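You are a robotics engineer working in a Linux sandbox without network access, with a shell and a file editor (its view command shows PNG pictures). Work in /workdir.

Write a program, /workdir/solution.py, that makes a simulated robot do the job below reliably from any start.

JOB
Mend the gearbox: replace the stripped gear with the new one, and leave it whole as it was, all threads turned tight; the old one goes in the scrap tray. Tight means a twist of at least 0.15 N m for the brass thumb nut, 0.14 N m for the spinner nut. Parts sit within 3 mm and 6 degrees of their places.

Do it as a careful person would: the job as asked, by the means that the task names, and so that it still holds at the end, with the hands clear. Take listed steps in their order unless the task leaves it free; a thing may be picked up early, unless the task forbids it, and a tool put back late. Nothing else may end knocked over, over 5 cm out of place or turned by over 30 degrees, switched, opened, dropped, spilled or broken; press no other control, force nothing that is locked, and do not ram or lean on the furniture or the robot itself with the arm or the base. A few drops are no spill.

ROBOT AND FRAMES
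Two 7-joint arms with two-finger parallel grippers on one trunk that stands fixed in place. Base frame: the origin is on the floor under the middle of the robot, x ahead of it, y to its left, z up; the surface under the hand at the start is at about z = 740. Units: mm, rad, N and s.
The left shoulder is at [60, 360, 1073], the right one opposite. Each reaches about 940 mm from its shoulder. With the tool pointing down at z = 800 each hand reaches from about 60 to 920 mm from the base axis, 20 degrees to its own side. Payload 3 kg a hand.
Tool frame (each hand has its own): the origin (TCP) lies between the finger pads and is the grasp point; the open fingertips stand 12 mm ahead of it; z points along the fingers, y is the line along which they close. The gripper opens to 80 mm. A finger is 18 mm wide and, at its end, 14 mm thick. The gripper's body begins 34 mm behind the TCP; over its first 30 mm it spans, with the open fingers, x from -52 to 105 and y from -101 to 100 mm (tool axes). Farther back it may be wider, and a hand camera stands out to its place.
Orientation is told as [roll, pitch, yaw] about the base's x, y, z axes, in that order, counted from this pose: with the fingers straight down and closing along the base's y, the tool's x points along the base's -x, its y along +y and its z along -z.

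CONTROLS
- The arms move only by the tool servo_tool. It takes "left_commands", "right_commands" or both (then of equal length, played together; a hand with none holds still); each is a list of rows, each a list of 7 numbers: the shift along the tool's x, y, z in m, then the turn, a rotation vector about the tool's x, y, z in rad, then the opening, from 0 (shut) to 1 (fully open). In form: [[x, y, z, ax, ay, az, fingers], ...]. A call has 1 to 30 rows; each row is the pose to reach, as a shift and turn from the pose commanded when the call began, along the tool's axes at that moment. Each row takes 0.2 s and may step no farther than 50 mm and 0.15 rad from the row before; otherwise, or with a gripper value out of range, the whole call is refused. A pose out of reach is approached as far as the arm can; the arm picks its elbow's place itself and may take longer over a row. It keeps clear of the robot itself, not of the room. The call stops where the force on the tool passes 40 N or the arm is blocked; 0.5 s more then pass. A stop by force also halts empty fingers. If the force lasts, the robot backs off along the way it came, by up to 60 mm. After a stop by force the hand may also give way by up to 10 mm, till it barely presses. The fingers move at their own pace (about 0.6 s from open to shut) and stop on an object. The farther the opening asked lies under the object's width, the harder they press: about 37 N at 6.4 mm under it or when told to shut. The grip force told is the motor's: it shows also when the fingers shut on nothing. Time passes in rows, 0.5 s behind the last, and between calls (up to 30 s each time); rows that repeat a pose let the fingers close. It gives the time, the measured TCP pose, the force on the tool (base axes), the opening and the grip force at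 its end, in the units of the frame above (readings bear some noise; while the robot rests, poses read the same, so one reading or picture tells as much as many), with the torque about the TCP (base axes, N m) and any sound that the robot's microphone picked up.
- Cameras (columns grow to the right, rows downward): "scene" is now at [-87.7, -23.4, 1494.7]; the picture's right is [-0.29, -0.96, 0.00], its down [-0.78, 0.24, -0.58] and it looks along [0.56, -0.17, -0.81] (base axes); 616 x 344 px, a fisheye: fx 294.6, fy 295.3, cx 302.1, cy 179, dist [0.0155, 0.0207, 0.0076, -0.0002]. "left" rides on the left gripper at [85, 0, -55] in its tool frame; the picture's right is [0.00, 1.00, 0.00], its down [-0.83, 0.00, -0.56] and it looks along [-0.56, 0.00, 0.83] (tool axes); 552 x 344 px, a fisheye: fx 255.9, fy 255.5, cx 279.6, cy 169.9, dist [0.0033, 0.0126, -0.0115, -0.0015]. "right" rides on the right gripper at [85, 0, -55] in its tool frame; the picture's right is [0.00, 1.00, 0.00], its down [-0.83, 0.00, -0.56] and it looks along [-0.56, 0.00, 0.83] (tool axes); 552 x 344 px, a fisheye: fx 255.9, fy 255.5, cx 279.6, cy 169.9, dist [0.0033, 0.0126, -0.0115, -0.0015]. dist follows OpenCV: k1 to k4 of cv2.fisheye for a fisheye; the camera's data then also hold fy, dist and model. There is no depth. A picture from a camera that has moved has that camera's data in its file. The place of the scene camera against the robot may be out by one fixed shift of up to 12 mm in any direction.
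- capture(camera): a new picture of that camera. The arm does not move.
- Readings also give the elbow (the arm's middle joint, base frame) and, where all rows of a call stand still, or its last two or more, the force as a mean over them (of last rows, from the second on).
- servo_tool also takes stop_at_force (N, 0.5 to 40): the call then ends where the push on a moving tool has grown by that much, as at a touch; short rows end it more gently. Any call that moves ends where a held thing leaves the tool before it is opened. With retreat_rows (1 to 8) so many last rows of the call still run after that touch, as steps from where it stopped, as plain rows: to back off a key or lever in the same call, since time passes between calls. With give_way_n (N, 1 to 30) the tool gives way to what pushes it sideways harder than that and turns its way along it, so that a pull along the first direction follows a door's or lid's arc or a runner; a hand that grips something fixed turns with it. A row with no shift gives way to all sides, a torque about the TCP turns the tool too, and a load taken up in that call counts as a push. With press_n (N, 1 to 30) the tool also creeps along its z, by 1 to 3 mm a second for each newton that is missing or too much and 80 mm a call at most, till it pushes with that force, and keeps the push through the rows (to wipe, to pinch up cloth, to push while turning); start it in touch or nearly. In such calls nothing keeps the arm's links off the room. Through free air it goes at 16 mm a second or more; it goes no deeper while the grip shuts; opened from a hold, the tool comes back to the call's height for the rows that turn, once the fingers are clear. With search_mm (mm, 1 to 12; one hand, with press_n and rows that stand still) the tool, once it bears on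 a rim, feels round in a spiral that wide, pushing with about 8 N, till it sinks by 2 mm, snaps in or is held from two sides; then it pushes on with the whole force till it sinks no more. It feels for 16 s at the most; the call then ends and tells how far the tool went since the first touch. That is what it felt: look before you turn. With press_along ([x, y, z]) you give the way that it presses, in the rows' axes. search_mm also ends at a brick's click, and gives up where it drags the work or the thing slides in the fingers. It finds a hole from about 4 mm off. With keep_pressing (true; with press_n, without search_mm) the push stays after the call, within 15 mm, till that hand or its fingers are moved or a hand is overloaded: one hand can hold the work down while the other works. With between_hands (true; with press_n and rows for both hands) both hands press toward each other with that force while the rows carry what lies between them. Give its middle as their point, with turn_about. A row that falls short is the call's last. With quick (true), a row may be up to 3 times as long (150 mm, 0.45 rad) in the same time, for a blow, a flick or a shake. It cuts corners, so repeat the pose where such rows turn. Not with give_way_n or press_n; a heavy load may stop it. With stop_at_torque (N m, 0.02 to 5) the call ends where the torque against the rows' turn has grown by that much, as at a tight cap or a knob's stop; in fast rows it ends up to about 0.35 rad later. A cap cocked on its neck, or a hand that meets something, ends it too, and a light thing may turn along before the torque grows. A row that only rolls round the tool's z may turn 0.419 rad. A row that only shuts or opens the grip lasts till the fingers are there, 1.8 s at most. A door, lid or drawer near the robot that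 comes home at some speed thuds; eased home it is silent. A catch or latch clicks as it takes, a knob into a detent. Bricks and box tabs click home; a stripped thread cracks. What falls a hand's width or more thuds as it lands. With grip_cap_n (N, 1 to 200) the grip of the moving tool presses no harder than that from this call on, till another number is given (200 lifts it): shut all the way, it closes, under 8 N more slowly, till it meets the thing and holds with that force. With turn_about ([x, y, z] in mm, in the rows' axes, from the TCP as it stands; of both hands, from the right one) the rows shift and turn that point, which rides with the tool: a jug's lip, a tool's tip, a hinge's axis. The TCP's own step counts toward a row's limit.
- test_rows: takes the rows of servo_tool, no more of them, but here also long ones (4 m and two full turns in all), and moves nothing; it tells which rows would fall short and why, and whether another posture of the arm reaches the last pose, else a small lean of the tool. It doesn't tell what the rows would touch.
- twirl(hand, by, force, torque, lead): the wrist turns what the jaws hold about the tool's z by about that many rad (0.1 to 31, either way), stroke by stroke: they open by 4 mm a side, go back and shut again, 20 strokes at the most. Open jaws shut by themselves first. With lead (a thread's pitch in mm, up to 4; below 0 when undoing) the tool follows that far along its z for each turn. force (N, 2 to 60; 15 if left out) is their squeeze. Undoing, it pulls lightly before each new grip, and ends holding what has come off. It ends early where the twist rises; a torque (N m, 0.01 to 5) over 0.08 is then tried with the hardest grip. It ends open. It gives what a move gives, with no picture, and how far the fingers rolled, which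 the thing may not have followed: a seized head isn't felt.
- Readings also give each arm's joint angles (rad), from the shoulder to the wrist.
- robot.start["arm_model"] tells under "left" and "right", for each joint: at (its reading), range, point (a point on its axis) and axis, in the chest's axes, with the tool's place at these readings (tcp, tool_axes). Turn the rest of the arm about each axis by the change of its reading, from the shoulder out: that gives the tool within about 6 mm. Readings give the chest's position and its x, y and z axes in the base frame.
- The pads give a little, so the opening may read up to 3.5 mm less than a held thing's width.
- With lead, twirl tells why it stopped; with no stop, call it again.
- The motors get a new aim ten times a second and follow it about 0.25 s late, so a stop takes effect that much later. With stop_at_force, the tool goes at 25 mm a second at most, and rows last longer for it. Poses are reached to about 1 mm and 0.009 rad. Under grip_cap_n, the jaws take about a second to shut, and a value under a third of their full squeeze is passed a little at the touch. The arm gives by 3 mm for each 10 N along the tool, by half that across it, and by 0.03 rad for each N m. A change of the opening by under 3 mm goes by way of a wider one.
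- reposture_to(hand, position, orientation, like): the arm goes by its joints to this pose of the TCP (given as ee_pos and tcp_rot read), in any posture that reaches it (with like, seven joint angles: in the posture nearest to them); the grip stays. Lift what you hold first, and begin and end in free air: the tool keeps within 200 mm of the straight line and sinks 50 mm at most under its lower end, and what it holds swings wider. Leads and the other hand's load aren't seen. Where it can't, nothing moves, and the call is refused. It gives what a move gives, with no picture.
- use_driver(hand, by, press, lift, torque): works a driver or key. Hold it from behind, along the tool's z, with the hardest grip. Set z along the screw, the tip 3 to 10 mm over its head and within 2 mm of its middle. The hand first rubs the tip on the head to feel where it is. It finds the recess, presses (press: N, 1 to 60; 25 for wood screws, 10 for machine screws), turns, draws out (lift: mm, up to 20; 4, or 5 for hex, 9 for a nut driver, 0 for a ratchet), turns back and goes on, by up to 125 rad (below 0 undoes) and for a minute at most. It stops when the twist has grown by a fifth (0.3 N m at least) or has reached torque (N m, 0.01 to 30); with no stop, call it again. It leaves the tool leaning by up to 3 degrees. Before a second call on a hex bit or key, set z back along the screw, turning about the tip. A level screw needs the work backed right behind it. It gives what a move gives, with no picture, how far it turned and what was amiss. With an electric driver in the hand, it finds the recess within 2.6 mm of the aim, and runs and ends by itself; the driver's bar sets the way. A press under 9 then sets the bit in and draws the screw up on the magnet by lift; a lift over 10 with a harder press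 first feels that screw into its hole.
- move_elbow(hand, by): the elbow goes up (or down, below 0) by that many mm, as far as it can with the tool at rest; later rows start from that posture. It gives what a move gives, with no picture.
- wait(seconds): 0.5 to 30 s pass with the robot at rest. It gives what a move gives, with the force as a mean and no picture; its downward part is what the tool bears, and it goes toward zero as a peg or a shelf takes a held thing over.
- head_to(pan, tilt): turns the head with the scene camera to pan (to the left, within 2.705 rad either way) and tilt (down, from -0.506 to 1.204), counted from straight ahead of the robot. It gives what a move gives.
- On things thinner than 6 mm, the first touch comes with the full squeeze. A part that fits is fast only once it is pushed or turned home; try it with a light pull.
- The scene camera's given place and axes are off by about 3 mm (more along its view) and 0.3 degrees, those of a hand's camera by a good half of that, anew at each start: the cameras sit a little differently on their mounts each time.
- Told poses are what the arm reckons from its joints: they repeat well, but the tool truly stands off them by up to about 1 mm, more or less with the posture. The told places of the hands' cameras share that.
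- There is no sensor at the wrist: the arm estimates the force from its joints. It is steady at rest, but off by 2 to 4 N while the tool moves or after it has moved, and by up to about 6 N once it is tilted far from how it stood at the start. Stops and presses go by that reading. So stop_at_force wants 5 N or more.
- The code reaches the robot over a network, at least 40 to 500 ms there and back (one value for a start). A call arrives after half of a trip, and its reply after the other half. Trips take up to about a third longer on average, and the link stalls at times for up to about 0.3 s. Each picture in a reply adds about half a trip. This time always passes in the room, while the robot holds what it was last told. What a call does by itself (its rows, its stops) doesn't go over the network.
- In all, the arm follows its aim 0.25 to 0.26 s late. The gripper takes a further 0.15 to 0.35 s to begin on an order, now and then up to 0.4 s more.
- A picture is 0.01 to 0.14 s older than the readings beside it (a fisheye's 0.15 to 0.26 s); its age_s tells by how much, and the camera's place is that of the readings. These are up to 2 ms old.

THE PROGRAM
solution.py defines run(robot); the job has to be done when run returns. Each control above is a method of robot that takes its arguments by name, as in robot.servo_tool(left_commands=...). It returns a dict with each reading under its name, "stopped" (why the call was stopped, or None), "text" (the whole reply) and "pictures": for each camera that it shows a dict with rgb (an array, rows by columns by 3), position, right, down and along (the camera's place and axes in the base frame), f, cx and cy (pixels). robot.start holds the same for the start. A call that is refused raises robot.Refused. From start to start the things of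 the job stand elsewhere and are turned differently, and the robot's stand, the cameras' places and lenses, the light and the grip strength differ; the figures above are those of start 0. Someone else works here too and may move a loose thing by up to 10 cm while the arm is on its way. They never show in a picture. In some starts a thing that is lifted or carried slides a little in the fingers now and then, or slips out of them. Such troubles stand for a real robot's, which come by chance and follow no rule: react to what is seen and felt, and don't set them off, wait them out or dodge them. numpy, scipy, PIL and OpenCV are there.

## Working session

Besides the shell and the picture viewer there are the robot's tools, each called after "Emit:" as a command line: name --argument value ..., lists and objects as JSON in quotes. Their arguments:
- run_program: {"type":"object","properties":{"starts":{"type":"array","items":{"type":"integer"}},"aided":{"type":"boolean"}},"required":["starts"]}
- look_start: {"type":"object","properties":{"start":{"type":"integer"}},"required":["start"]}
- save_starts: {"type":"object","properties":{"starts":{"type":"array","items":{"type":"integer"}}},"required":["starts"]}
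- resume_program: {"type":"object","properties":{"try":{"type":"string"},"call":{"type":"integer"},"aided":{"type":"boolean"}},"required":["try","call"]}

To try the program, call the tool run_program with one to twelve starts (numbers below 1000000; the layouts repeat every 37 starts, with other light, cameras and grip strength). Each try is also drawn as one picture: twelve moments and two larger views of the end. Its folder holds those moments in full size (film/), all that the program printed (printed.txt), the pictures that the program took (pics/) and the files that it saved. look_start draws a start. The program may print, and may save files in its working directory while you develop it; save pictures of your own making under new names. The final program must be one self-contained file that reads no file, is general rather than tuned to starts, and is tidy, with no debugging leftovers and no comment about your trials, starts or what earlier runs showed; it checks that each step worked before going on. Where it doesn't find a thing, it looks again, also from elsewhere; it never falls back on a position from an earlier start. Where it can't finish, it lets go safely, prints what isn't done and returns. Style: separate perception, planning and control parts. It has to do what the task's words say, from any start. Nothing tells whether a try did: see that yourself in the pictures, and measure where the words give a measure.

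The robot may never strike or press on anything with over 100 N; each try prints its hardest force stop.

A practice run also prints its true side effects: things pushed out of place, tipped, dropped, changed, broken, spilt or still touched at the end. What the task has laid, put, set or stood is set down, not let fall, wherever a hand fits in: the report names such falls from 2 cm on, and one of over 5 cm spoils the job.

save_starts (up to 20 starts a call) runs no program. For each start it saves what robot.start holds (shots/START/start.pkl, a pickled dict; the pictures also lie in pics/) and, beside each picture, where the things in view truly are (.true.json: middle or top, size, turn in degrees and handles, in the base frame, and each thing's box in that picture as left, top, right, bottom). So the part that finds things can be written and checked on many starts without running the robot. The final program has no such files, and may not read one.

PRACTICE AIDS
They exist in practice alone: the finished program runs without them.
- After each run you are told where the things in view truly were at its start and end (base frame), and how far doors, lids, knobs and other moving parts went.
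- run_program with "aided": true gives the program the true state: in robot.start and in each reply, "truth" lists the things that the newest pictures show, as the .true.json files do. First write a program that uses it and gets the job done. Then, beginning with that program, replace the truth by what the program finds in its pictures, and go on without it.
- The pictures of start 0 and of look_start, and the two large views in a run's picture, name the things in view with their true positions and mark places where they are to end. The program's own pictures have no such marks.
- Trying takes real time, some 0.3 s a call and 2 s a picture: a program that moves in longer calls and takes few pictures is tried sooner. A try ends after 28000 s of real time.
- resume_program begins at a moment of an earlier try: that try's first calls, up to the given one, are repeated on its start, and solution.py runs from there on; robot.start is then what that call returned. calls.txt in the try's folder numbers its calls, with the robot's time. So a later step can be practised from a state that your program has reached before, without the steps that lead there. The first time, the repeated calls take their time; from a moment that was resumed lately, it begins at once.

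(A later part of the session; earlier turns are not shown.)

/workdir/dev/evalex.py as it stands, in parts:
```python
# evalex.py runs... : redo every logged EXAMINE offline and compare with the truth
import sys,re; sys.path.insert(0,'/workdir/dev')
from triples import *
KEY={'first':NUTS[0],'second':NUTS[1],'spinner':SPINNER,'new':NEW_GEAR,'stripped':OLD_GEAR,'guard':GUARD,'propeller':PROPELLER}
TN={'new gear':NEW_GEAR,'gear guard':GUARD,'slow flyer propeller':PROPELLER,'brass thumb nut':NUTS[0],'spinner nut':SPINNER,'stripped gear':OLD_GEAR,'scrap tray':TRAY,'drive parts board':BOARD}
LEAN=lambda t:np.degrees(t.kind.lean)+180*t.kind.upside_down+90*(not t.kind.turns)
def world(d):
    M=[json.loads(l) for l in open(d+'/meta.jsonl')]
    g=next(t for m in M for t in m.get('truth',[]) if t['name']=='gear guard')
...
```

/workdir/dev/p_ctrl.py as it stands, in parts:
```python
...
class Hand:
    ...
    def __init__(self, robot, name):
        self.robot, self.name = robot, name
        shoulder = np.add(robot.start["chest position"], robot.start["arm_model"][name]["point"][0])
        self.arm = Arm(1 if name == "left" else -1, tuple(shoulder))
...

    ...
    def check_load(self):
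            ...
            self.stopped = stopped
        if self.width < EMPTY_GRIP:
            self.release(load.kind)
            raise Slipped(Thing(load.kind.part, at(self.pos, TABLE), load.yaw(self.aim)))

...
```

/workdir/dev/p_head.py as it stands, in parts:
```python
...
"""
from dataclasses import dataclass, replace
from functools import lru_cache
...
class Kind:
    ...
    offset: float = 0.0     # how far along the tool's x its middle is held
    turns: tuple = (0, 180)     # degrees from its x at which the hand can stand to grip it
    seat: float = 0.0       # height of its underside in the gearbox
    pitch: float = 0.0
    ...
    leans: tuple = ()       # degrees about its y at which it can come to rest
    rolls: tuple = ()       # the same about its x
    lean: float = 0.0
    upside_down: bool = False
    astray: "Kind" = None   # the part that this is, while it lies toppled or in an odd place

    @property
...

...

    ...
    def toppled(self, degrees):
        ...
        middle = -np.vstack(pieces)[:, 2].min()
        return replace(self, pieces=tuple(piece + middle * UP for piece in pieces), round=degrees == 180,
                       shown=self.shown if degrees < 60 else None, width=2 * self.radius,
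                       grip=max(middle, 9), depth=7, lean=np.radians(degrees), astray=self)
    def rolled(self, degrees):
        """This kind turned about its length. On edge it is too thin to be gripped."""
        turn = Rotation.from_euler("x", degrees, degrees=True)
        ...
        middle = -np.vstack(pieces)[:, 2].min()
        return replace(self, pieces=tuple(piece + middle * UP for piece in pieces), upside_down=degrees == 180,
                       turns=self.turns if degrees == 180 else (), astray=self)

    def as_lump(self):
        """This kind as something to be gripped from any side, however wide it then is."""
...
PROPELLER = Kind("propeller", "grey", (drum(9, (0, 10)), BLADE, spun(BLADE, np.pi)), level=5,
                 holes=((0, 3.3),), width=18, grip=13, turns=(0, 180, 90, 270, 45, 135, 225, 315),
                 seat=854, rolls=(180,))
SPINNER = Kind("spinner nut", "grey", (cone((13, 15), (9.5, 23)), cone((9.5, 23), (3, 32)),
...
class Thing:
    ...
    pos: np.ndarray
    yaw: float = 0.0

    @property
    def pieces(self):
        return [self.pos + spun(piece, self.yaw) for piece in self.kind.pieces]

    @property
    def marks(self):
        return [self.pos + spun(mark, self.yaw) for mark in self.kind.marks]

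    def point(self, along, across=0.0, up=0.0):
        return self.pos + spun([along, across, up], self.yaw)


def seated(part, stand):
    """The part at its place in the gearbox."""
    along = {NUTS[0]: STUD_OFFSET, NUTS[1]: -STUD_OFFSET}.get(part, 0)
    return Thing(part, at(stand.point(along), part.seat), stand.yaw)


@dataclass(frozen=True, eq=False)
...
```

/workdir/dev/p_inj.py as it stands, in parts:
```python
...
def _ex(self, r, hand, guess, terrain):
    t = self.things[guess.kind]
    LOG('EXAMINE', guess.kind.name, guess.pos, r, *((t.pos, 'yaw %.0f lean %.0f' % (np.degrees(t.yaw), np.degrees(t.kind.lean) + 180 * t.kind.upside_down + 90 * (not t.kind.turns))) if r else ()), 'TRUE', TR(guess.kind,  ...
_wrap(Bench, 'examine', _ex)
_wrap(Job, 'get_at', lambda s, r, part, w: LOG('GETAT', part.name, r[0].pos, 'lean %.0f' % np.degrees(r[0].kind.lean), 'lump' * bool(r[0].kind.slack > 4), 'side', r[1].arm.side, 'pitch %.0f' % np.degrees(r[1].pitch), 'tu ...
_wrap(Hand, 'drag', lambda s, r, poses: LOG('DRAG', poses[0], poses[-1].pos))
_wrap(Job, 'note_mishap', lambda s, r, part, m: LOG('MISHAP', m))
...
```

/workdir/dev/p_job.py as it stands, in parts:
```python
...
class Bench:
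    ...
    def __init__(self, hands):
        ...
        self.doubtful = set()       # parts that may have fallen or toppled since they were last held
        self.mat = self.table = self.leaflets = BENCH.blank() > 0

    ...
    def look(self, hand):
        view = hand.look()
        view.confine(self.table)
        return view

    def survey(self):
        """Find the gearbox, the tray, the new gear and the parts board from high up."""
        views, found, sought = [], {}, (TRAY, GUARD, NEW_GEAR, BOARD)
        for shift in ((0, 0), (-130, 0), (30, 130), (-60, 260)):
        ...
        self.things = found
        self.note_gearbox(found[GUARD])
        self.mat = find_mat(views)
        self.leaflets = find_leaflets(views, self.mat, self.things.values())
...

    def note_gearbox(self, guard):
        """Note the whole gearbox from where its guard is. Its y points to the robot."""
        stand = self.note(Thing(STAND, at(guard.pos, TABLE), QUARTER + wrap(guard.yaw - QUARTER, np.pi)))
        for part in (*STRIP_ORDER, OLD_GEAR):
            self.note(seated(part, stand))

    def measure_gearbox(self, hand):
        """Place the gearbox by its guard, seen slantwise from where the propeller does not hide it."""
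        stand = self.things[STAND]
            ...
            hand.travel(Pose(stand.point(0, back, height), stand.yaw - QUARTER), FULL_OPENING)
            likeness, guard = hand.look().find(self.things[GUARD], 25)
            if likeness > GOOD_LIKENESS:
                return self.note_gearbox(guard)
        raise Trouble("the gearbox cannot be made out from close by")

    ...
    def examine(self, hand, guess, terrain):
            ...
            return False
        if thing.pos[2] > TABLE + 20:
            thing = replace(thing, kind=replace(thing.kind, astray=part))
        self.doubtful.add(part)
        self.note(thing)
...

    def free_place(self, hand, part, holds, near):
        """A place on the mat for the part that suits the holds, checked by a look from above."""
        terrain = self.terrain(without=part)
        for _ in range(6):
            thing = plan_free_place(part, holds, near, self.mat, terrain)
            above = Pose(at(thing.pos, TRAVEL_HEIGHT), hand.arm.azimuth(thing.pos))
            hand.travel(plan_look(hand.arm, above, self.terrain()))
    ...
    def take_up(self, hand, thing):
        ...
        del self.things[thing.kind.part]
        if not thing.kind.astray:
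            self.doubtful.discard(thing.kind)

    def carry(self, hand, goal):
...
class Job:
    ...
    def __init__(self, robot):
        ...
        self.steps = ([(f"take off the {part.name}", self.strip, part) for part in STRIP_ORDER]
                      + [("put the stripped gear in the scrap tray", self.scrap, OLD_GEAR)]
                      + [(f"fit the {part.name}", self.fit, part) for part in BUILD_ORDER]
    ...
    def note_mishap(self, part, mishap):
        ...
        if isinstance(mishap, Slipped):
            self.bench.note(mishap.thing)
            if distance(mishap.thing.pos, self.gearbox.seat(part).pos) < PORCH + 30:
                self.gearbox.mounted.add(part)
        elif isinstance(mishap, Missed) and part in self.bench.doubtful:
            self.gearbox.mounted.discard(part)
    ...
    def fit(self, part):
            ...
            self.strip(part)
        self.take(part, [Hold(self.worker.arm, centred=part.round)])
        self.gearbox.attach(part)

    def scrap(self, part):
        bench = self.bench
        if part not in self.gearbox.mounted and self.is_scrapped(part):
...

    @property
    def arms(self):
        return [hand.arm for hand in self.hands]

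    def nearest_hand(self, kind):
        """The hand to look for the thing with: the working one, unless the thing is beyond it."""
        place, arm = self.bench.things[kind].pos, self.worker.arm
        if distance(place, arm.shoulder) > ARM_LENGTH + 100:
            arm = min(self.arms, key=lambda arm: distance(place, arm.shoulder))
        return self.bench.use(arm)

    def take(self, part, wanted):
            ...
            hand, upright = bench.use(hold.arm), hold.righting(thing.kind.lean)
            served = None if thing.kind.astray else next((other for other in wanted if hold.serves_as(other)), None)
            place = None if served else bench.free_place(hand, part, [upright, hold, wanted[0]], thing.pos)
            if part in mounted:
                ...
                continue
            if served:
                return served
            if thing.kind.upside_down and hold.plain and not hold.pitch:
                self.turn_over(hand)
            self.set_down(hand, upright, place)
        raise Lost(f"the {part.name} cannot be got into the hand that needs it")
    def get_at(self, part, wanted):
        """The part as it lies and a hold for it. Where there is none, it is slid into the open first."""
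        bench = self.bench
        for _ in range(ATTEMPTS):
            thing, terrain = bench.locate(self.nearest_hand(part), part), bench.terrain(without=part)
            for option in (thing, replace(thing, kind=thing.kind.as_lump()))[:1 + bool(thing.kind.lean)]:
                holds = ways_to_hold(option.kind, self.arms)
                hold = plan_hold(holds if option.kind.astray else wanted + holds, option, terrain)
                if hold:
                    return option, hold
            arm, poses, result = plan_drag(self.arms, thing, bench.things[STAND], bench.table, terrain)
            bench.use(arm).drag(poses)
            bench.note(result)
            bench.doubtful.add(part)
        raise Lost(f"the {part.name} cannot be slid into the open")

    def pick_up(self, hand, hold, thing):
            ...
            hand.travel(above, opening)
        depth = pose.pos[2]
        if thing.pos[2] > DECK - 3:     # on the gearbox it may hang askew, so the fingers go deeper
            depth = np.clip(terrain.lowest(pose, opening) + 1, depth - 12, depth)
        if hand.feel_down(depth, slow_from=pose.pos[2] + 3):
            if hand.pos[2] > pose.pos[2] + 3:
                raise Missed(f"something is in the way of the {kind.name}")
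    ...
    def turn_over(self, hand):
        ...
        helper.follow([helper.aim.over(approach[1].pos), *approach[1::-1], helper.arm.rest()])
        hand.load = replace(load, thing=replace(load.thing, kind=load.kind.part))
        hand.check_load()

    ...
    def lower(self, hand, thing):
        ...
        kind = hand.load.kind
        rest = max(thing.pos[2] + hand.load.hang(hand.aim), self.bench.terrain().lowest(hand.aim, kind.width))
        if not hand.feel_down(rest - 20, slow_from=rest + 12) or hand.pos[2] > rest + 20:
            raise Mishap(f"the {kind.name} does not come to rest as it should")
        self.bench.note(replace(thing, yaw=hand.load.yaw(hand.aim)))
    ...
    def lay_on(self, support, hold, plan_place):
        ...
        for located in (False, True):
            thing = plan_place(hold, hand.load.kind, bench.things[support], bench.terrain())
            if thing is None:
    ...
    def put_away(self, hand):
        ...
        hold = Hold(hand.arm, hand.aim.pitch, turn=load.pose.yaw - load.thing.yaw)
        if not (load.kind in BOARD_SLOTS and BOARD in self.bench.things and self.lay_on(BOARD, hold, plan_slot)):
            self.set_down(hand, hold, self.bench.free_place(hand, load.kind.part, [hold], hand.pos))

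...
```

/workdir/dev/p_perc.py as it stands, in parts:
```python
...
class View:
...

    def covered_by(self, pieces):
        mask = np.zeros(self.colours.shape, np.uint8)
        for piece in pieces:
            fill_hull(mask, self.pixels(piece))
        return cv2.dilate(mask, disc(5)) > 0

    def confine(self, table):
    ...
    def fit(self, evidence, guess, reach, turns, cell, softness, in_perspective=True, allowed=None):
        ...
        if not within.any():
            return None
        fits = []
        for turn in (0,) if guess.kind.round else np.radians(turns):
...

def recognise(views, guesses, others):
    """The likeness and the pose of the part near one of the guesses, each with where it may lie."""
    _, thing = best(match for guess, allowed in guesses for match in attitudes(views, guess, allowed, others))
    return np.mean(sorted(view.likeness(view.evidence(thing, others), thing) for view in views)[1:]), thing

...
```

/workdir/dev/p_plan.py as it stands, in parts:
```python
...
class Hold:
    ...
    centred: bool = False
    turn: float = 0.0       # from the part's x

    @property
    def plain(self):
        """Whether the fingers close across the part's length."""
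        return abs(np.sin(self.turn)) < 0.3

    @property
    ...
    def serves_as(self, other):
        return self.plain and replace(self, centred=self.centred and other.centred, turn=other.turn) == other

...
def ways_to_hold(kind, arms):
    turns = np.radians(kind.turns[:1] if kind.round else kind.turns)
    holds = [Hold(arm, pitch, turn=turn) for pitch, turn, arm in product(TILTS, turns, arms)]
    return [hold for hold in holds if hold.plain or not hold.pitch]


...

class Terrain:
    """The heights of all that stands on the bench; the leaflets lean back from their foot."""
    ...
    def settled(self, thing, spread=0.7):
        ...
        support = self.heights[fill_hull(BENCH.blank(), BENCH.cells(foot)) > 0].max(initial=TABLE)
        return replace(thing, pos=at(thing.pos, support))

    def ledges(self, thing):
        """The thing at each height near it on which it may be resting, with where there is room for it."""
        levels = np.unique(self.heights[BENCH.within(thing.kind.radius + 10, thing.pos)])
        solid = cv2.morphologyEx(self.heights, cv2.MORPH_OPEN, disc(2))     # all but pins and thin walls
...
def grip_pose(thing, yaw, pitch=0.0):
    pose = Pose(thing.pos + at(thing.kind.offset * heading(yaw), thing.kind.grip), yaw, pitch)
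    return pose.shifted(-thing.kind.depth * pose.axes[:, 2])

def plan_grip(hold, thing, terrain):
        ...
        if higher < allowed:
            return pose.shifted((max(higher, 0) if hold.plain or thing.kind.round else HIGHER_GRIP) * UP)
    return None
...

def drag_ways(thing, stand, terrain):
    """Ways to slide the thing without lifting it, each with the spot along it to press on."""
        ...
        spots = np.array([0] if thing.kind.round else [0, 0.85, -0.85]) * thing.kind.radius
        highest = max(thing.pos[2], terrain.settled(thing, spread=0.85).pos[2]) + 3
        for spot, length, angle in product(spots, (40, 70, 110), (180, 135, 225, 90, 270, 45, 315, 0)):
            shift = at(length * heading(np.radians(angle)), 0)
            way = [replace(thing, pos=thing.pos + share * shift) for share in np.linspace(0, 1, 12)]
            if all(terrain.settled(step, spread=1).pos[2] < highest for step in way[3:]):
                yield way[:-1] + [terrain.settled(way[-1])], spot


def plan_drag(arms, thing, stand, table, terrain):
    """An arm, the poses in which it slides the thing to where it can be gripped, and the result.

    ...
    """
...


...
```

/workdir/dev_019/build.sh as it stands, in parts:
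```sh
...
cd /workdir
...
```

```bash
cd /workdir && cat dev/triples.py; cat > dev/evalm.py <<'EOF'
import sys,glob,json; sys.path.insert(0,'/workdir/dev')
from triples import *
def pic(f):
    import PIL.Image
    p=json.load(open(f[:-4]+'.json')); p['rgb']=np.array(PIL.Image.open(f).convert('RGB'))
    for k in ('position','right','down','along'): p[k]=np.array(p[k],float)
    return p
def mview(f,m,cam):
    h=m['camera']; r=m[h+'_tcp_rot']; pose=Pose(np.array(m[h+'_ee_pos']),r[2],r[1],r[0])
    return cam.view(pic(f),[pose.to_base(box(*q)) for q in finger_boxes(m[h+'_gripper_width'])])
def setups(pats):
  for d in sorted(sum((glob.glob(p) for p in pats),[])):
    try: M=[json.loads(l) for l in open(d+'/meta.jsonl')]
    except Exception: continue
    F=[f for f in sorted(glob.glob(d+'/pics/*.png'),key=lambda f:int(f.split('/')[-1].split('_')[0])) if '/000' not in f]
    k=[i for i,m in enumerate(M) if 'measure_gearbox' in m['by']]
    if not k: continue
    T=[t for m in M[:k[0]+1] for t in m.get('truth',[])]
    g=next(t for t in T if t['name']=='gear guard'); tr=[t for t in T if t['name']=='scrap tray' and 'centre' in t]
    cam=Camera(pic(F[0]),M[0]['left_gripper_width'])
    yield d,g,tr,cam,mview(F[0],M[0],cam),mview(F[k[0]],M[k[0]],cam)
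if __name__=='__main__':
  for d,g,tr,cam,v0,v in setups(sys.argv[1:]):
    tray=[v0.find(Thing(TRAY,at((700,0),TABLE)),750)[1]]
    guess=Thing(GUARD,at(g['centre'],GUARD.seat)+(3,4,0),QUARTER+0.03)
    l0,a=v.find(guess,25); l1,b=v.find(guess,25,tray)
    stand=Thing(STAND,at(b.pos,TABLE),QUARTER+wrap(b.yaw-QUARTER,np.pi))
    N=[v.find(seated(n,stand),30) for n in NUTS]
    mid=(N[0][1].pos+N[1][1].pos)/2; sp=N[0][1].pos-N[1][1].pos
    e=lambda p:np.round(p[:2]-g['centre'][:2],1)
    print(d[5:].ljust(12),'plain %.2f'%l0,e(a.pos),'tray %.2f'%l1,e(b.pos),'%.1f'%np.degrees(wrap(b.yaw-QUARTER,np.pi)),'| nuts %.2f %.2f'%(N[0][0],N[1][0]),e(mid),'span %.1f yaw %.1f'%(np.linalg.norm(sp),np.degrees(wrap(np.arctan2(sp[1],sp[0])-QUARTER,np.pi))),flush=True)
EOF
python3 dev/evalm.py 'runs/019*' 'runs/020*' 'runs/022*' 'runs/018*'
```

```text
from tp import *
NAMES={'nut':'thumb nut','spinner':'spinner','new':'new gear','old':'stripped','guard':'guard','prop':'slow flyer'}
def triples(d):
    P=run_pics(d); cams={}; out=[]; cur=[]
    for f,m in P:
        if m['camera'] not in cams: cams[m['camera']]=Camera(pic(f),m[m['camera']+'_gripper_width'])
        if 'examine' in m['by']:
            cur.append((f,m))
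            if len(cur)==3: out.append(cur); cur=[]
    res=[]
    for tr in out:
        # aim point: closest approach of the three cameras to the table
        m=tr[0][1]; h=m['camera']
        pts=[]
        for f,m in tr:
            pos=np.array(m[h+'_ee_pos']); yaw=m[h+'_tcp_rot'][2]; pts.append((pos,yaw))
        res.append((tr,cams[h],pts))
    return res
def views(tr,cam):
    return [cam.view(pic(f),hiding(pic(f),m[m['camera']+'_gripper_width'])) for f,m in tr]
if __name__=='__main__':
    for d in sys.argv[1:]:
        for i,(tr,cam,pts) in enumerate(triples(d)):
            c=np.mean([p for p,_ in pts],axis=0)
            T=[t for t in tr[1][1].get('truth',[]) if 'centre' in t and distance(t['centre'],c)<70]
            print(d,i,tr[0][1]['time'],c.round(),[(t['name'][-9:],t['centre'],t['yaw'],t['tilt']) for t in T])
018_start12  plain 0.79 [-1.8  0. ] tray 0.79 [-1.8  0. ] -0.3 | nuts 0.74 0.76 [-2.4  0.8] span 110.5 yaw -0.3
018_start13  plain 0.79 [-1.8 -0.5] tray 0.79 [-1.8 -0.5] -0.3 | nuts 0.78 0.79 [-2.9 -0.3] span 110.5 yaw 0.2
018_start17  plain 0.78 [-2.9  0. ] tray 0.78 [-2.9  0. ] -0.3 | nuts 0.82 0.81 [-3.9  0.5] span 111.0 yaw 0.2
018_start2   plain 0.79 [-2.4 -1.9] tray 0.79 [-2.4 -1.9] 0.7 | nuts 0.79 0.82 [-3.4 -1.6] span 110.5 yaw 0.2
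018_start23  plain 0.79 [-2.9 -1.1] tray 0.79 [-2.9 -1.1] -0.3 | nuts 0.77 0.78 [-3.9 -0.3] span 110.5 yaw -0.3
018_start24  plain 0.79 [-3.4 -0.5] tray 0.79 [-3.4 -0.5] -0.3 | nuts 0.70 0.69 [-4.7  0. ] span 110.0 yaw -0.0
018_start26  plain 0.78 [-1.3 -1.6] tray 0.78 [-1.3 -1.6] -0.3 | nuts 0.77 0.80 [-1.8 -1.6] span 110.0 yaw 0.2
018_start40  plain 0.78 [-3.7 -2.4] tray 0.78 [-3.7 -2.4] 0.2 | nuts 0.75 0.75 [-5.  -2.2] span 109.6 yaw 1.0
018_start41  plain 0.79 [-2.4 -1.6] tray 0.79 [-2.4 -1.6] -0.3 | nuts 0.80 0.79 [-3.2 -0.8] span 110.5 yaw -0.0
018_start43  plain 0.79 [-2.9 -1. ] tray 0.79 [-2.9 -1. ] -0.3 | nuts 0.80 0.80 [-3.4 -0.8] span 110.5 yaw -0.3
018_start5   plain 0.79 [-0.8 -2.9] tray 0.79 [-0.8 -2.9] -0.3 | nuts 0.80 0.76 [-1.8 -2.7] span 110.5 yaw 0.2
018_start8   plain 0.79 [-2.9  0.5] tray 0.79 [-2.9  0.5] 0.2 | nuts 0.77 0.78 [-3.7  0.8] span 110.5 yaw 0.5
019_start0   plain 0.78 [-3.4 -1.4] tray 0.78 [-3.4 -1.4] 0.7 | nuts 0.78 0.80 [-4.4 -0.9] span 110.0 yaw 0.2
019_start1   plain 0.79 [-2.9 -1.9] tray 0.79 [-2.9 -1.9] -0.3 | nuts 0.72 0.74 [-3.9 -1.6] span 110.5 yaw 0.2
019_start10  plain 0.80 [-2.9 -0.4] tray 0.80 [-2.9 -0.4] -0.8 | nuts 0.71 0.72 [-3.4 -0.4] span 110.0 yaw 0.2
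019_start11  plain 0.79 [-1.8 -1.6] tray 0.79 [-1.8 -1.6] -0.3 | nuts 0.79 0.76 [-2.9 -1.3] span 110.5 yaw 0.2
019_start14  plain 0.78 [-5.3  0. ] tray 0.78 [-5.3  0. ] 0.2 | nuts 0.77 0.80 [-6.1  0.3] span 109.5 yaw -0.6
019_start15  plain 0.80 [-1.3 -1.4] tray 0.80 [-1.3 -1.4] 0.2 | nuts 0.80 0.80 [-1.8 -0.9] span 111.0 yaw 0.7
019_start16  plain 0.79 [-1.9 -0.9] tray 0.79 [-1.9 -0.9] 0.2 | nuts 0.74 0.73 [-2.4 -0.6] span 110.5 yaw 0.2
019_start3   plain 0.79 [-2.3 -1.9] tray 0.79 [-2.3 -1.9] -0.8 | nuts 0.73 0.70 [-3.1 -1.3] span 110.0 yaw 0.0
019_start4   plain 0.79 [-2.4 -0.5] tray 0.79 [-2.4 -0.5] -0.3 | nuts 0.74 0.80 [-3.4 -0.3] span 110.5 yaw 0.2
019_start6   plain 0.79 [-0.3 -1.6] tray 0.79 [-0.3 -1.6] -0.3 | nuts 0.81 0.81 [-1.3 -1.1] span 111.0 yaw 0.2
019_start7   plain 0.79 [-2.9 -1.6] tray 0.79 [-2.9 -1.6] -0.3 | nuts 0.81 0.78 [-3.7 -1.3] span 110.5 yaw -0.0
019_start9   plain 0.79 [-1.2 -1.6] tray 0.79 [-1.2 -1.8] -0.3 | nuts 0.77 0.78 [-2.  -1.3] span 111.0 yaw 0.5
020_start0   plain 0.78 [-2.9 -2.4] tray 0.78 [-2.9 -2.4] 0.7 | nuts 0.80 0.81 [-4.2 -1.9] span 109.9 yaw -0.1
020_start1   plain 0.78 [-2.9 -0.9] tray 0.78 [-2.9 -0.9] 0.2 | nuts 0.76 0.73 [-3.7 -0.3] span 110.0 yaw -0.0
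020_start10  plain 0.80 [-2.9 -0.3] tray 0.80 [-2.9 -0.3] -0.3 | nuts 0.70 0.73 [-3.6  0.4] span 109.5 yaw 0.5
020_start11  plain 0.79 [-2.4 -1.1] tray 0.79 [-2.4 -1.1] 0.2 | nuts 0.77 0.76 [-2.7 -0.6] span 109.9 yaw -0.0
020_start14  plain 0.79 [-4.3  0. ] tray 0.79 [-4.3  0. ] 0.2 | nuts 0.80 0.78 [-4.8  0.5] span 110.1 yaw -0.3
020_start16  plain 0.79 [-2.4 -0.5] tray 0.79 [-2.4 -0.5] 0.2 | nuts 0.73 0.72 [-3.4 -0. ] span 110.0 yaw 0.2
020_start19  plain 0.79 [-1.3 -0.8] tray 0.79 [-1.3 -0.8] -0.3 | nuts 0.81 0.83 [-2.3 -0.6] span 110.5 yaw 0.8
020_start22  plain 0.77 [-1.8  0. ] tray 0.77 [-1.8  0. ] -0.3 | nuts 0.78 0.76 [-3.6  0. ] span 110.0 yaw -0.0
020_start3   plain 0.79 [-2.3 -2.4] tray 0.79 [-2.3 -2.4] -0.3 | nuts 0.73 0.69 [-3.4 -1.7] span 109.5 yaw 0.2
020_start4   plain 0.78 [-1.9  0. ] tray 0.78 [-1.9  0. ] -0.3 | nuts 0.79 0.77 [-2.9  0.5] span 111.0 yaw 0.2
020_start7   plain 0.78 [-2.9 -1.3] tray 0.78 [-2.9 -1.3] -0.3 | nuts 0.81 0.78 [-3.4 -1.1] span 110.5 yaw 0.2
020_start9   plain 0.79 [-1.2 -1.6] tray 0.79 [-1.2 -1.8] -0.3 | nuts 0.77 0.79 [-2.5 -1.6] span 110.5 yaw 0.5
022_start0   plain 0.78 [-2.4  0. ] tray 0.78 [-2.4  0. ] 0.7 | nuts 0.78 0.80 [-3.6  0.3] span 110.5 yaw 0.5
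022_start10  plain 0.79 [-2.9 -0.8] tray 0.79 [-2.9 -0.8] -0.3 | nuts 0.71 0.70 [-3.6 -0.3] span 110.0 yaw 0.5
022_start12  plain 0.79 [-1.8 -0.5] tray 0.79 [-1.8 -0.5] -0.3 | nuts 0.76 0.77 [-2.6  0.2] span 110.5 yaw -0.0
022_start13  plain 0.79 [-0.8 -1.4] tray 0.79 [-0.8 -1.4] 0.2 | nuts 0.77 0.78 [-1.8 -1.1] span 110.5 yaw 0.2
022_start17  plain 0.77 [-5.9 -0.5] tray 0.77 [-5.9 -0.5] 0.2 | nuts 0.81 0.81 [-6.7 -0.3] span 109.5 yaw 0.5
022_start2   plain 0.79 [-1.8 -0.5] tray 0.79 [-1.8 -0.5] -0.3 | nuts 0.80 0.80 [-2.9 -0.8] span 110.5 yaw 0.2
022_start20  plain 0.79 [-3.4 -0.5] tray 0.79 [-3.4 -0.5] 0.2 | nuts 0.80 0.76 [-4.2 -0.5] span 110.0 yaw -0.0
022_start23  plain 0.79 [-2.9 -0.5] tray 0.79 [-2.9 -0.5] -0.3 | nuts 0.78 0.79 [-3.7 -0.3] span 110.5 yaw -0.0
022_start25  plain 0.73 [-1.3 -1.3] tray 0.79 [-1.3 -0.9] 0.2 | nuts 0.83 0.83 [-2.1 -1.4] span 111.0 yaw -0.0
022_start3   plain 0.79 [-1.8 -2.9] tray 0.79 [-1.8 -2.9] -0.3 | nuts 0.75 0.72 [-2.3 -2.4] span 111.0 yaw 0.2
022_start5   plain 0.79 [-1.8 -3.5] tray 0.79 [-1.8 -3.5] -0.3 | nuts 0.80 0.81 [-2.6 -3. ] span 111.0 yaw -0.0
022_start8   plain 0.80 [-2.9  1.1] tray 0.80 [-2.9  1.1] -0.3 | nuts 0.77 0.78 [-3.5  1.3] span 110.5 yaw 0.2
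```

```bash
cd /workdir && grep -n -B9 -A12 'MISHAP the left hand was stopped' runs/022_start5/log.txt | cut -c1-250 | sed -E 's/F \[[^]]*\] Tz [-0-9.]+//' ; grep -n -B7 -A3 'MISHAP the left hand was stopped' runs/022_start12/log.txt | cut -c1-250 | sed -E 's/F \[[^]]*\] Tz [-0-9.]+//'
```

```text
550- 1000.3 #513 grip<pick_up<take l [609.  116.6 752.7] [-0.003, 0.007, -1.527]  w 35.1 g40 j3 -0.0 j7 -1.1  {gear gua [-2.  43.4 -8.7] y-88 t0} 
551- 1003.8 #514 carry<hover<lay_on l [746.5 342.4 801.7] [0.002, 0.002, -1.58]  w 35.1 g39 j3 -0.0 j7 -1.6  {gear gua [ 0.5 43.6 -8.7] y-91 t0} 
552- 1003.8 #515 capture left look<is_in_place<lay_on<put_away
553- 1006.3 #516 feel_down<lower<lay_on l [746.7 342.2 781.8] [0.002, 0.004, -1.58]  w 35.1 g39 j3 -0.0 j7 -1.6  {gear gua [ 0.3 42.8 -8.8] y-91 t0} 
554- 1008.5 #517 feel_down<lower<lay_on l [746.8 342.2 769.9] [0.002, 0.005, -1.579]  w 35.1 g39 j3 -0.0 j7 -1.6  {gear gua [ 0.2 42.8 -8.9] y-91 t0} {'stopped': 'stopped in row 8 (left hand): the force on the tool changed 
555- 1008.5 INJECT guard [746.24 342.13 768.1 ] ['lower']
556- 1010.2 #518 feel_down<lower<lay_on l [746.8 342.3 767.9] [0.002, 0.005, -1.579]  w 41.1 g0 j3 -0.0 j7 -1.6  
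557- 1011.6 #519 feel_down<lower<lay_on l [746.8 342.3 768. ] [0.002, 0.005, -1.579]  w 35.1 g39 j3 -0.0 j7 -1.6  {gear gua [ 0.2 43.7 -7. ] y-90 t0} 
558- 1013.2 #520 check_load<feel_down<lower l [746.8 342.3 768. ] [0.002, 0.005, -1.579]  w 35.1 g39 j3 -0.0 j7 -1.6  {gear gua [ 0.2 43.7 -7. ] y-90 t0} 
559: 1013.2 MISHAP the left hand was stopped: the held thing left the tool
560- 1015.0 #521 carry<hover<lay_on l [745.5 341.8 801.5] [0.002, 0.004, -1.579]  w 35.1 g39 j3 -0.0 j7 -1.6  {gear gua [ 0.5 43.2 -6.5] y-90 t0} 
561- 1015.0 #522 capture left look<is_in_place<lay_on<put_away
562- 1017.3 #523 feel_down<lower<lay_on l [746.2 342.  781.9] [0.002, 0.004, -1.579]  w 35.1 g38 j3 -0.0 j7 -1.6  {gear gua [-0.2 43.  -6.9] y-90 t0} 
563- 1019.5 #524 feel_down<lower<lay_on l [746.1 341.9 769.5] [0.002, 0.004, -1.579]  w 35.1 g39 j3 -0.0 j7 -1.6  {gear gua [-0.1 43.1 -6.5] y-90 t0} {'stopped': 'stopped in row 8 (left hand): the force on the tool changed 
564- 1020.3 #525 feel_down<lower<lay_on l [746.1 341.8 769.4] [0.002, 0.004, -1.579]  w 35.1 g39 j3 -0.0 j7 -1.6  {gear gua [-0.1 43.2 -6.4] y-90 t0} 
565- 1021.1 #526 feel_down<lower<lay_on l [746.1 341.8 769.5] [0.002, 0.004, -1.579]  w 35.1 g39 j3 -0.0 j7 -1.6  {gear gua [-0.1 43.2 -6.5] y-90 t0} 
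566- 1022.2 #527 release<lower<lay_on l [746.1 341.8 769.4] [0.002, 0.004, -1.579]  w 50.0 g0 j3 -0.0 j7 -1.6  
567- 1024.0 #528 travel<locate<get_at l [745.7 342.  927.1] [0.0, 0.005, -1.579]  w 50.0 g0 j3 -0.0 j7 -1.6  
568- 1025.3 #529 travel<locate<get_at l [747.4 385.8 927.7] [0.002, -0.005, -1.581]  w 79.9 g0 j3 -0.0 j7 -1.6  
569- 1025.3 #530 capture left look<look<locate<get_at
570- 1031.1 #531 travel<examine<track_down l [725.3 323.8 928.1] [0.0, 0.002, 1.236]  w 79.9 g0 j3 -0.5 j7 1.1  
571- 1032.3 #532 travel<examine<track_down l [725.  323.5 877.9] [-0.002, 0.002, 1.232]  w 79.9 g0 j3 -0.4 j7 1.1  
285-  633.5 #269 carry<slide_on<attach l [800.9 100.8 896.8] [0.002, 0.002, -1.575]  w 17.1 g33 j3 0.2 j7 -1.2  {propelle [ 0.1 -0.8 -7.8] y-91 t0} 
286-  637.6 #270 feel_down<slide_on<attach l [800.2 100.3 866.8] [0.002, 0.002, -1.575]  w 17.1 g33 j3 0.2 j7 -1.2  {gear gua [ -0.2  -0.3 -40.8] y-90 t0} {propelle [-0.2 -1.3 -7.8] y-91 t0} {stripped [ -0.2  -0.3 -35.8] y-9
287-  638.7 #271 feel_down<slide_on<attach l [800.3 100.3 866.8] [0.004, 0.002, -1.575]  w 17.1 g33 j3 0.2 j7 -1.2  {gear gua [ -0.3  -0.3 -40.8] y-90 t0} {propelle [-0.3 -1.3 -7.8] y-91 t0} {stripped [ -0.3  -0.3 -35.8] y-
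288-  638.7 INJECT propeller [800.44  99.93 866.8 ] ['slide_on']
289-  640.5 #272 feel_down<slide_on<attach l [800.2  99.9 866.7] [0.003, 0.002, -1.583]  w 23.0 g0 j3 0.2 j7 -1.2  
290-  642.0 #273 feel_down<slide_on<attach l [800.3  99.9 866.7] [0.003, 0.002, -1.583]  w 17.1 g32 j3 0.2 j7 -1.2  {gear gua [ -0.3   0.1 -40.7] y-90 t0} {propelle [-0.3 -0.9 -7.7] y-92 t0} {stripped [ -0.3   0.1 -35.7] y-
291-  643.8 #274 check_load<feel_down<slide_on l [800.3  99.9 866.7] [0.003, 0.002, -1.583]  w 17.1 g34 j3 0.2 j7 -1.2  {gear gua [ -0.3   0.1 -40.7] y-90 t0} {propelle [-0.3 -0.9 -7.7] y-92 t0} {stripped [ -0.3   0.1 -35.
292:  643.8 MISHAP the left hand was stopped: the held thing left the tool
293-  648.7 #275 carry<hover<lay_on l [736.7 365.7 801.4] [0.0, -0.005, -1.574]  w 17.1 g33 j3 0.2 j7 -1.5  {propelle [ 0.3 -0.7 -7.4] y-91 t0} 
294-  648.7 #276 capture left look<is_in_place<lay_on<put_away
295-  652.2 #277 feel_down<lower<lay_on l [736.5 366.1 774.3] [0.002, 0.0, -1.574]  w 17.1 g32 j3 0.2 j7 -1.4  {propelle [ 0.5 -1.1 -7.3] y-91 t0} 
```

```bash
cd /workdir && cp -r dev dev_022 && cat > /tmp/ed7.py <<'EOF'
import sys; sys.path.insert(0,'/workdir/dev')
from ed import sub
# ---- model
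sub('p_head.py', '''    turns: tuple = (0, 180)     # degrees from its x at which the hand can stand to grip it
''', '')
sub('p_head.py', '''    rolls: tuple = ()       # the same about its x
    lean: float = 0.0
    upside_down: bool = False
    astray: "Kind" = None   # the part that this is, while it lies toppled or in an odd place
''', '''    rolls: tuple = ()       # the same about its x
    lean: float = 0.0
    roll: float = 0.0
    astray: "Kind" = None   # the part that this is, while it lies toppled or askew
''')
sub('p_head.py', '''    @property
    def height(self):''', '''    @property
    def upright(self):
        return self.pieces is self.part.pieces

    @property
    def on_edge(self):
        return self.roll == QUARTER

    @property
    def height(self):''')
sub('p_head.py', '''        """This kind turned about its length. On edge it is too thin to be gripped."""''', '''        """This kind turned about its length."""''')
sub('p_head.py', '''pieces=tuple(piece + middle * UP for piece in pieces), upside_down=degrees == 180,
                       turns=self.turns if degrees == 180 else (), astray=self)''', '''pieces=tuple(piece + middle * UP for piece in pieces),
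                       roll=np.radians(degrees), astray=self)''')
sub('p_head.py', '''width=18, grip=13, turns=(0, 180, 90, 270, 45, 135, 225, 315),
                 seat=854, rolls=(180,))''', '''width=18, grip=13, seat=854, rolls=(180,))''')
sub('p_head.py', '''    yaw: float = 0.0

    @property
    def pieces(self):
        return [self.pos + spun(piece, self.yaw) for piece in self.kind.pieces]

    @property
    def marks(self):
        return [self.pos + spun(mark, self.yaw) for mark in self.kind.marks]

    def point(self, along, across=0.0, up=0.0):
        return self.pos + spun([along, across, up], self.yaw)
''', '''    yaw: float = 0.0
    slope: float = 0.0      # by how much its x rises

    def to_base(self, points):
        return self.pos + Rotation.from_euler("yz", (-self.slope, self.yaw)).apply(points)

    @property
    def pieces(self):
        return [self.to_base(piece) for piece in self.kind.pieces]

    @property
    def marks(self):
        return [self.to_base(mark) for mark in self.kind.marks]

    def point(self, along, across=0.0, up=0.0):
        return self.to_base([along, across, up])

    def shifted(self, by):
        return replace(self, pos=self.pos + by)
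''')
# ---- perception
sub('p_perc.py', '''    def covered_by(self, pieces):
        mask = np.zeros(self.colours.shape, np.uint8)
        for piece in pieces:
            fill_hull(mask, self.pixels(piece))
        return cv2.dilate(mask, disc(5)) > 0
''', '''    def silhouette(self, pieces):
        mask = np.zeros(self.colours.shape, np.uint8)
        for piece in pieces:
            fill_hull(mask, self.pixels(piece))
        return mask

    def covered_by(self, pieces):
        return cv2.dilate(self.silhouette(pieces), disc(5)) > 0
''')
sub('p_perc.py', '''def recognise(views, guesses, others):
    """The likeness and the pose of the part near one of the guesses, each with where it may lie."""
    _, thing = best(match for guess, allowed in guesses for match in attitudes(views, guess, allowed, others))
''', '''def freely_fitted(views, thing, others):
    """The score and the pose of a long part, which may lie at any height and slope."""
    evidence = [view.sharpened(view.evidence(thing, others)) for view in views]

    def moved(by):
        yaw, slope = by[3:] / thing.kind.radius
        return Thing(thing.kind, thing.pos + by[:3], thing.yaw + yaw, slope)

    def misfit(by):
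        pieces = moved(by).pieces
        return -sum(image[view.silhouette(pieces) > 0].sum() for view, image in zip(views, evidence))

    change = np.zeros(5)
    for size in (8, -4):
        result = minimize(misfit, change, method="Nelder-Mead",
                          options={"initial_simplex": change + size * np.eye(6, 5), "xatol": 0.3, "fatol": 20})
        change = result.x
    return -result.fun, moved(change)


def recognise(views, guesses, others):
    """The likeness and the pose of the part near one of the guesses, each with where it may lie."""
    matches = map(best, zip(*(attitudes(views, guess, allowed, others) for guess, allowed in guesses)))
    _, thing = best((score, thing) if thing.kind.part.round else freely_fitted(views, thing, others)
                    for score, thing in matches)
''')
# ---- planning
sub('p_plan.py', '''    turn: float = 0.0       # from the part's x

    @property
    def plain(self):
        """Whether the fingers close across the part's length."""
        return abs(np.sin(self.turn)) < 0.3
''', '''    turn: float = 0.0       # from the part's x: none or half a turn
''')
sub('p_plan.py', '''        return self.plain and replace(self''', '''        return replace(self''')
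sub('p_plan.py', '''    turns = np.radians(kind.turns[:1] if kind.round else kind.turns)
    holds = [Hold(arm, pitch, turn=turn) for pitch, turn, arm in product(TILTS, turns, arms)]
    return [hold for hold in holds if hold.plain or not hold.pitch]
''', '''    turns = () if kind.on_edge else (0.0,) if kind.round else (0.0, np.pi)
    return [Hold(arm, pitch, turn=turn) for pitch, turn, arm in product(TILTS, turns, arms)]
''')
sub('p_plan.py', '''        return replace(thing, pos=at(thing.pos, support))

    def ledges(self, thing):
        """The thing at each height near it on which it may be resting, with where there is room for it."""
''', '''        return replace(thing, pos=at(thing.pos, support), slope=0.0)

    def is_level_under(self, thing):
        return np.ptp(self.heights[grown(footprint(thing), 5)]) < 2

    def is_downhill(self, way):
        """Whether a thing can slide along the way with none of it having to climb."""
        foot = BENCH.points(TABLE)[footprint(way[0]) > 0]
        tracks = np.array([foot + step.pos - way[0].pos for step in way])
        lowest_so_far = np.minimum.accumulate(BENCH.read(self.padded, tracks))
        return (BENCH.read(self.heights, tracks[1:]) < lowest_so_far[:-1] + 2).all()

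    def ledges(self, thing):
        """The thing at each height near it on which it may be resting, with where there is room for it."""
        if not thing.kind.round:        # a long part can lean on anything
            heights = np.unique(np.maximum(thing.pos[2] + np.arange(-28, 29, 7), TABLE))
            yield from ((replace(thing, pos=at(thing.pos, z)), BENCH.blank() == 0) for z in heights)
            return
''')
sub('p_plan.py', '''class Terrain:''', '''def footprint(thing):
    mask = BENCH.blank()
    for piece in thing.pieces:
        fill_hull(mask, BENCH.cells(piece))
    return mask


class Terrain:''')
sub('p_plan.py', '''    pose = Pose(thing.pos + at(thing.kind.offset * heading(yaw), thing.kind.grip), yaw, pitch)
''', '''    pose = Pose(thing.point(thing.kind.offset * np.cos(yaw - thing.yaw), up=thing.kind.grip), yaw, pitch)
''')
sub('p_plan.py', '''            return pose.shifted((max(higher, 0) if hold.plain or thing.kind.round else HIGHER_GRIP) * UP)''',
 '''            return pose.shifted(max(higher, 0) * UP)''')
sub('p_plan.py', '''        highest = max(thing.pos[2], terrain.settled(thing, spread=0.85).pos[2]) + 3
        for spot, length, angle in product(spots, (40, 70, 110), (180, 135, 225, 90, 270, 45, 315, 0)):
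            shift = at(length * heading(np.radians(angle)), 0)
            way = [replace(thing, pos=thing.pos + share * shift) for share in np.linspace(0, 1, 12)]
            if all(terrain.settled(step, spread=1).pos[2] < highest for step in way[3:]):
                yield way[:-1] + [terrain.settled(way[-1])], spot
''', '''        for length, angle in product((40, 70, 100, 130, 160), (180, 135, 225, 90, 270, 45, 315, 0)):
            way = [thing.shifted(at(part * heading(np.radians(angle)), 0)) for part in np.linspace(0, length, 14)]
            if terrain.is_downhill(way) and terrain.is_level_under(way[-1]):
                yield from product([way[:-1] + [terrain.settled(way[-1])]], spots)
''')
sub('p_plan.py', '''    """An arm, the poses in which it slides the thing to where it can be gripped, and the result.

    What stands on edge falls flat on the way.
    """
    near_edge, kind = grown(~table, 40), thing.kind if thing.kind.turns else thing.kind.part
''', '''    """An arm, the poses in which it slides the thing to where it can be gripped, and the result; or None.

    What stands on edge falls flat on the way.
    """
    near_edge, kind = grown(~table, 40), thing.kind.part if thing.kind.on_edge else thing.kind
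''')
sub('p_plan.py', '''    raise Lost(f"neither hand can get at the {thing.kind.name}")
''', '''    return None
''')
# ---- control
sub('p_ctrl.py', '''        if self.width < EMPTY_GRIP:
            self.release(load.kind)
''', '''        caught = "limit" in stopped and distance(self.pos, load.pose.pos) < 5
        if self.width < EMPTY_GRIP or caught:
            self.release(load.kind)
''')
# ---- job
sub('p_job.py', '''        self.note_gearbox(found[GUARD])
''', '''        self.note_gearbox(found[GUARD].pos, found[GUARD].yaw)
''')
sub('p_job.py', '''    def note_gearbox(self, guard):
        """Note the whole gearbox from where its guard is. Its y points to the robot."""
        stand = self.note(Thing(STAND, at(guard.pos, TABLE), QUARTER + wrap(guard.yaw - QUARTER, np.pi)))
''', '''    def note_gearbox(self, xy, yaw):
        """Note the gearbox with all its parts. Its y points to the robot."""
        stand = self.note(Thing(STAND, at(xy, TABLE), QUARTER + wrap(yaw - QUARTER, np.pi)))
''')
sub('p_job.py', '''        """Place the gearbox by its guard, seen slantwise from where the propeller does not hide it."""''',
 '''        """Place the gearbox by its thumb nuts, seen slantwise. Their spacing tells how far off they are."""''')
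sub('p_job.py', '''            likeness, guard = hand.look().find(self.things[GUARD], 25)
            if likeness > GOOD_LIKENESS:
                return self.note_gearbox(guard)
''', '''            view = hand.look()
            likenesses, nuts = zip(*(view.find(self.things[nut], 35) for nut in NUTS))
            span, middle = nuts[0].pos - nuts[1].pos, (nuts[0].pos + nuts[1].pos) / 2
            scale = 2 * STUD_OFFSET / max(np.linalg.norm(span), 1)
            if min(likenesses) > FAIR_LIKENESS and abs(scale - 1) < 0.05:
                return self.note_gearbox(view.eye + scale * (middle - view.eye), np.arctan2(span[1], span[0]))
''')
sub('p_job.py', '''        if thing.pos[2] > TABLE + 20:
            thing = replace(thing, kind=replace(thing.kind, astray=part))
''', '''        flat = terrain.settled(thing)
        if abs(thing.slope) > 0.04 or abs(thing.pos[2] - flat.pos[2]) > 4 or thing.pos[2] > TABLE + 20:
            thing = replace(thing, kind=replace(thing.kind, astray=part))
        elif not part.round:
            thing = flat
''')
sub('p_job.py', '''    def free_place(self, hand, part, holds, near):
        """A place on the mat for the part that suits the holds, checked by a look from above."""
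        terrain = self.terrain(without=part)
        for _ in range(6):
            thing = plan_free_place(part, holds, near, self.mat, terrain)
''', '''    def free_place(self, hand, part, holds, near, allowed=True):
        """A place on the mat for the part that suits the holds, checked by a look from above."""
        terrain = self.terrain(without=part)
        for _ in range(6):
            thing = plan_free_place(part, holds, near, self.mat & allowed, terrain)
''')
sub('p_job.py', '''        if not thing.kind.astray:
            self.doubtful.discard(thing.kind)
''', '''        self.misses[thing.kind.part] = 0
        if thing.kind.upright:
            self.doubtful.discard(thing.kind.part)
''')
sub('p_job.py', '''        self.mat = self.table''', '''        self.misses = Counter()     # grips in a row that came to nothing
        self.mat = self.table''')
sub('p_head.py', '''from dataclasses''', '''from collections import Counter
from dataclasses''')
sub('p_job.py', '''            self.bench.note(mishap.thing)
            if distance(mishap.thing.pos, self.gearbox.seat(part).pos) < PORCH + 30:
                self.gearbox.mounted.add(part)
''', '''            self.bench.doubtful.add(self.bench.note(mishap.thing).kind)
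            if mishap.thing.kind is part and distance(mishap.thing.pos, self.gearbox.seat(part).pos) < PORCH + 30:
                self.gearbox.mounted.add(part)
''')
sub('p_job.py', '''centred=part.round)])
        self.gearbox.attach(part)
''', '''centred=part.round)])
        if self.worker.load.kind.astray:
            raise Mishap(f"the {part.name} may sit askew in the fingers")
        self.gearbox.attach(part)
''')
sub('p_job.py', '''            served = None if thing.kind.astray else next((other for other in wanted if hold.serves_as(other)), None)
            place = None if served''', '''            served = next((other for other in wanted if hold.serves_as(other)), None)
            served = served if thing.kind.upright or thing.kind.roll and not hold.pitch else None
            place = None if served''')
sub('p_job.py', '''            if served:
                return served
            if thing.kind.upside_down and hold.plain and not hold.pitch:
                self.turn_over(hand)
''', '''            if thing.kind.roll and not hold.pitch:
                self.turn_over(hand)
            if served:
                return served
''')
sub('p_job.py', '''        """The part as it lies and a hold for it. Where there is none, it is slid into the open first."""
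        bench = self.bench
        for _ in range(ATTEMPTS):
            thing, terrain = bench.locate(self.nearest_hand(part), part), bench.terrain(without=part)
            for option in (thing, replace(thing, kind=thing.kind.as_lump()))[:1 + bool(thing.kind.lean)]:
                holds = ways_to_hold(option.kind, self.arms)
                hold = plan_hold(holds if option.kind.astray else wanted + holds, option, terrain)
                if hold:
                    return option, hold
            arm, poses, result = plan_drag(self.arms, thing, bench.things[STAND], bench.table, terrain)
            bench.use(arm).drag(poses)
            bench.note(result)
            bench.doubtful.add(part)
        raise Lost(f"the {part.name} cannot be slid into the open")
''', '''        """The part as it lies and a hold for it. One that is hemmed in or eludes the grip is freed first."""
        bench = self.bench
        for _ in range(ATTEMPTS):
            thing, terrain = bench.locate(self.nearest_hand(part), part), bench.terrain(without=part)
            pick = plan_pick(self.arms, wanted, thing, terrain)
            drag = (not pick or bench.misses[part] > 1) and plan_drag(
                self.arms, thing, bench.things[STAND], bench.table, terrain)
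            if drag:
                self.slide(*drag)
            elif pick:
                return pick
            else:
                self.make_room(thing)
        raise Lost(f"the {part.name} cannot be got into the open")

    def slide(self, arm, poses, result):
        bench, part = self.bench, result.kind.part
        bench.doubtful.add(part)
        bench.use(arm).drag(poses)
        bench.note(result)
        bench.misses[part] = 0

    def make_room(self, thing):
        """Move the nearest loose part that a hand can get at well away from the thing."""
        bench, reach = self.bench, thing.kind.radius + 110
        for other in sorted(bench.things.values(), key=lambda other: distance(other.pos, thing.pos))[1:]:
            part = other.kind.part
            if (part.width and part not in self.gearbox.mounted and distance(other.pos, thing.pos) < reach
                    and plan_pick(self.arms, [], other, bench.terrain(without=part))):
                hold = self.take(part, ways_to_hold(part, self.arms))
                hand, away = bench.use(hold.arm), ~BENCH.within(reach, thing.pos)
                return self.set_down(hand, hold, bench.free_place(hand, part, [hold], other.pos, away))
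        raise Lost(f"neither hand can get at the {thing.kind.name}")
''')
sub('p_plan.py', '''def drag_ways(''', '''def plan_pick(arms, wanted, thing, terrain):
    """How to regard the thing and a hold for picking it up, best one of the wanted holds; or None."""
    for kind in [thing.kind] + [thing.kind.as_lump()] * bool(thing.kind.lean):
        option = replace(thing, kind=kind)
        hold = plan_hold(wanted * kind.upright + ways_to_hold(kind, arms), option, terrain)
        if hold:
            return option, hold
    return None


def drag_ways(''')
sub('p_job.py', '''        depth = pose.pos[2]
        if thing.pos[2] > DECK - 3:     # on the gearbox it may hang askew, so the fingers go deeper
            depth = np.clip(terrain.lowest(pose, opening) + 1, depth - 12, depth)
        if hand.feel_down(depth, slow_from=pose.pos[2] + 3):
''', '''        bench.doubtful.add(kind.part)
        bench.misses[kind.part] += 1
        if hand.feel_down(pose.pos[2], slow_from=pose.pos[2] + 3):
''')
sub('p_job.py', '''        hand.load = replace(load, thing=replace(load.thing, kind=load.kind.part))
''', '''        hand.load = replace(load, thing=replace(load.thing, kind=PROPELLER.askew()))
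''')
sub('p_job.py', '''            thing = replace(thing, kind=replace(thing.kind, astray=part))
''', '''            thing = replace(thing, kind=thing.kind.askew())
''')
sub('p_head.py', '''    def as_lump(self):''', '''    def askew(self):
        """This kind where it is not known to stand level."""
        return replace(self, astray=self.part)

    def as_lump(self):''')
sub('p_job.py', '''        rest = max(thing.pos[2] + hand.load.hang(hand.aim), self.bench.terrain().lowest(hand.aim, kind.width))
        if not hand.feel_down(rest - 20, slow_from=rest + 12) or hand.pos[2] > rest + 20:
''', '''        floor = self.bench.terrain().lowest(hand.aim, kind.width)
        rest = max(thing.pos[2] + hand.load.hang(hand.aim), floor)
        if not hand.feel_down(floor - 20, slow_from=rest + 12) or hand.pos[2] > rest + 20:
''')
sub('p_job.py', '''plan_place(hold, hand.load.kind, bench''', '''plan_place(hold, hand.load.kind.part, bench''')
sub('p_job.py', '''        if not (load.kind in BOARD_SLOTS and BOARD in self.bench.things and self.lay_on(BOARD, hold, plan_slot)):
''', '''        has_slot = load.kind.upright and load.kind.part in BOARD_SLOTS and BOARD in self.bench.things
        if not (has_slot and self.lay_on(BOARD, hold, plan_slot)):
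''')
sub('p_inj.py', "np.degrees(t.kind.lean) + 180 * t.kind.upside_down + 90 * (not t.kind.turns))", "np.degrees(t.kind.lean + t.kind.roll)) + ' slope %.0f' % np.degrees(t.slope) + ' astray' * bool(t.kind.astray)")
sub('p_inj.py', "_wrap(Hand, 'drag'", "_wrap(Job, 'make_room', lambda s, r, t: LOG('DRAG-ROOM made for', t.kind.name))\n_wrap(Hand, 'drag'")
sub('evalex.py', "np.degrees(t.kind.lean)+180*t.kind.upside_down+90*(not t.kind.turns)", "np.degrees(t.kind.lean+t.kind.roll+abs(t.slope))")
EOF
python3 /tmp/ed7.py; sh dev/build.sh; grep -n 'upside_down\|\.turns\|\.plain' dev/p_*.py; head -12 dev/tp.py
```

```text
1825 solution.py
import sys,json,glob,pickle,time; sys.path.insert(0,'/workdir/dev')
exec(''.join(open(f'/workdir/dev/p_{n}.py').read() for n in ('head','perc','plan','ctrl','job')))
from truth import *
np.set_printoptions(precision=2,suppress=True,linewidth=200)
def pic(f):
    f=f.replace('.png',''); d=json.load(open(f+'.json')); d={k:(np.array(v) if isinstance(v,list) else v) for k,v in d.items()}; d['rgb']=cv2.imread(f+'.png')[...,::-1].copy(); return d
def hiding(p,w,extra=()):
    A=np.array([p['right'],p['down'],p['along']]); R=A.T@CAMERA_AXES; tcp=p['position']-R@CAMERA_PLACE
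    return [tcp+box(*b)@R.T for b in finger_boxes(w)]+list(extra)
PAL=np.array([[90,110,60],[200,60,0],[220,220,220],[80,150,200],[0,220,255],[0,0,220]],np.uint8)
def show(v,things=()):
    a=v.picture['rgb'][...,::-1].copy(); b=PAL[v.colours]; b[~v.seen]//=3
```

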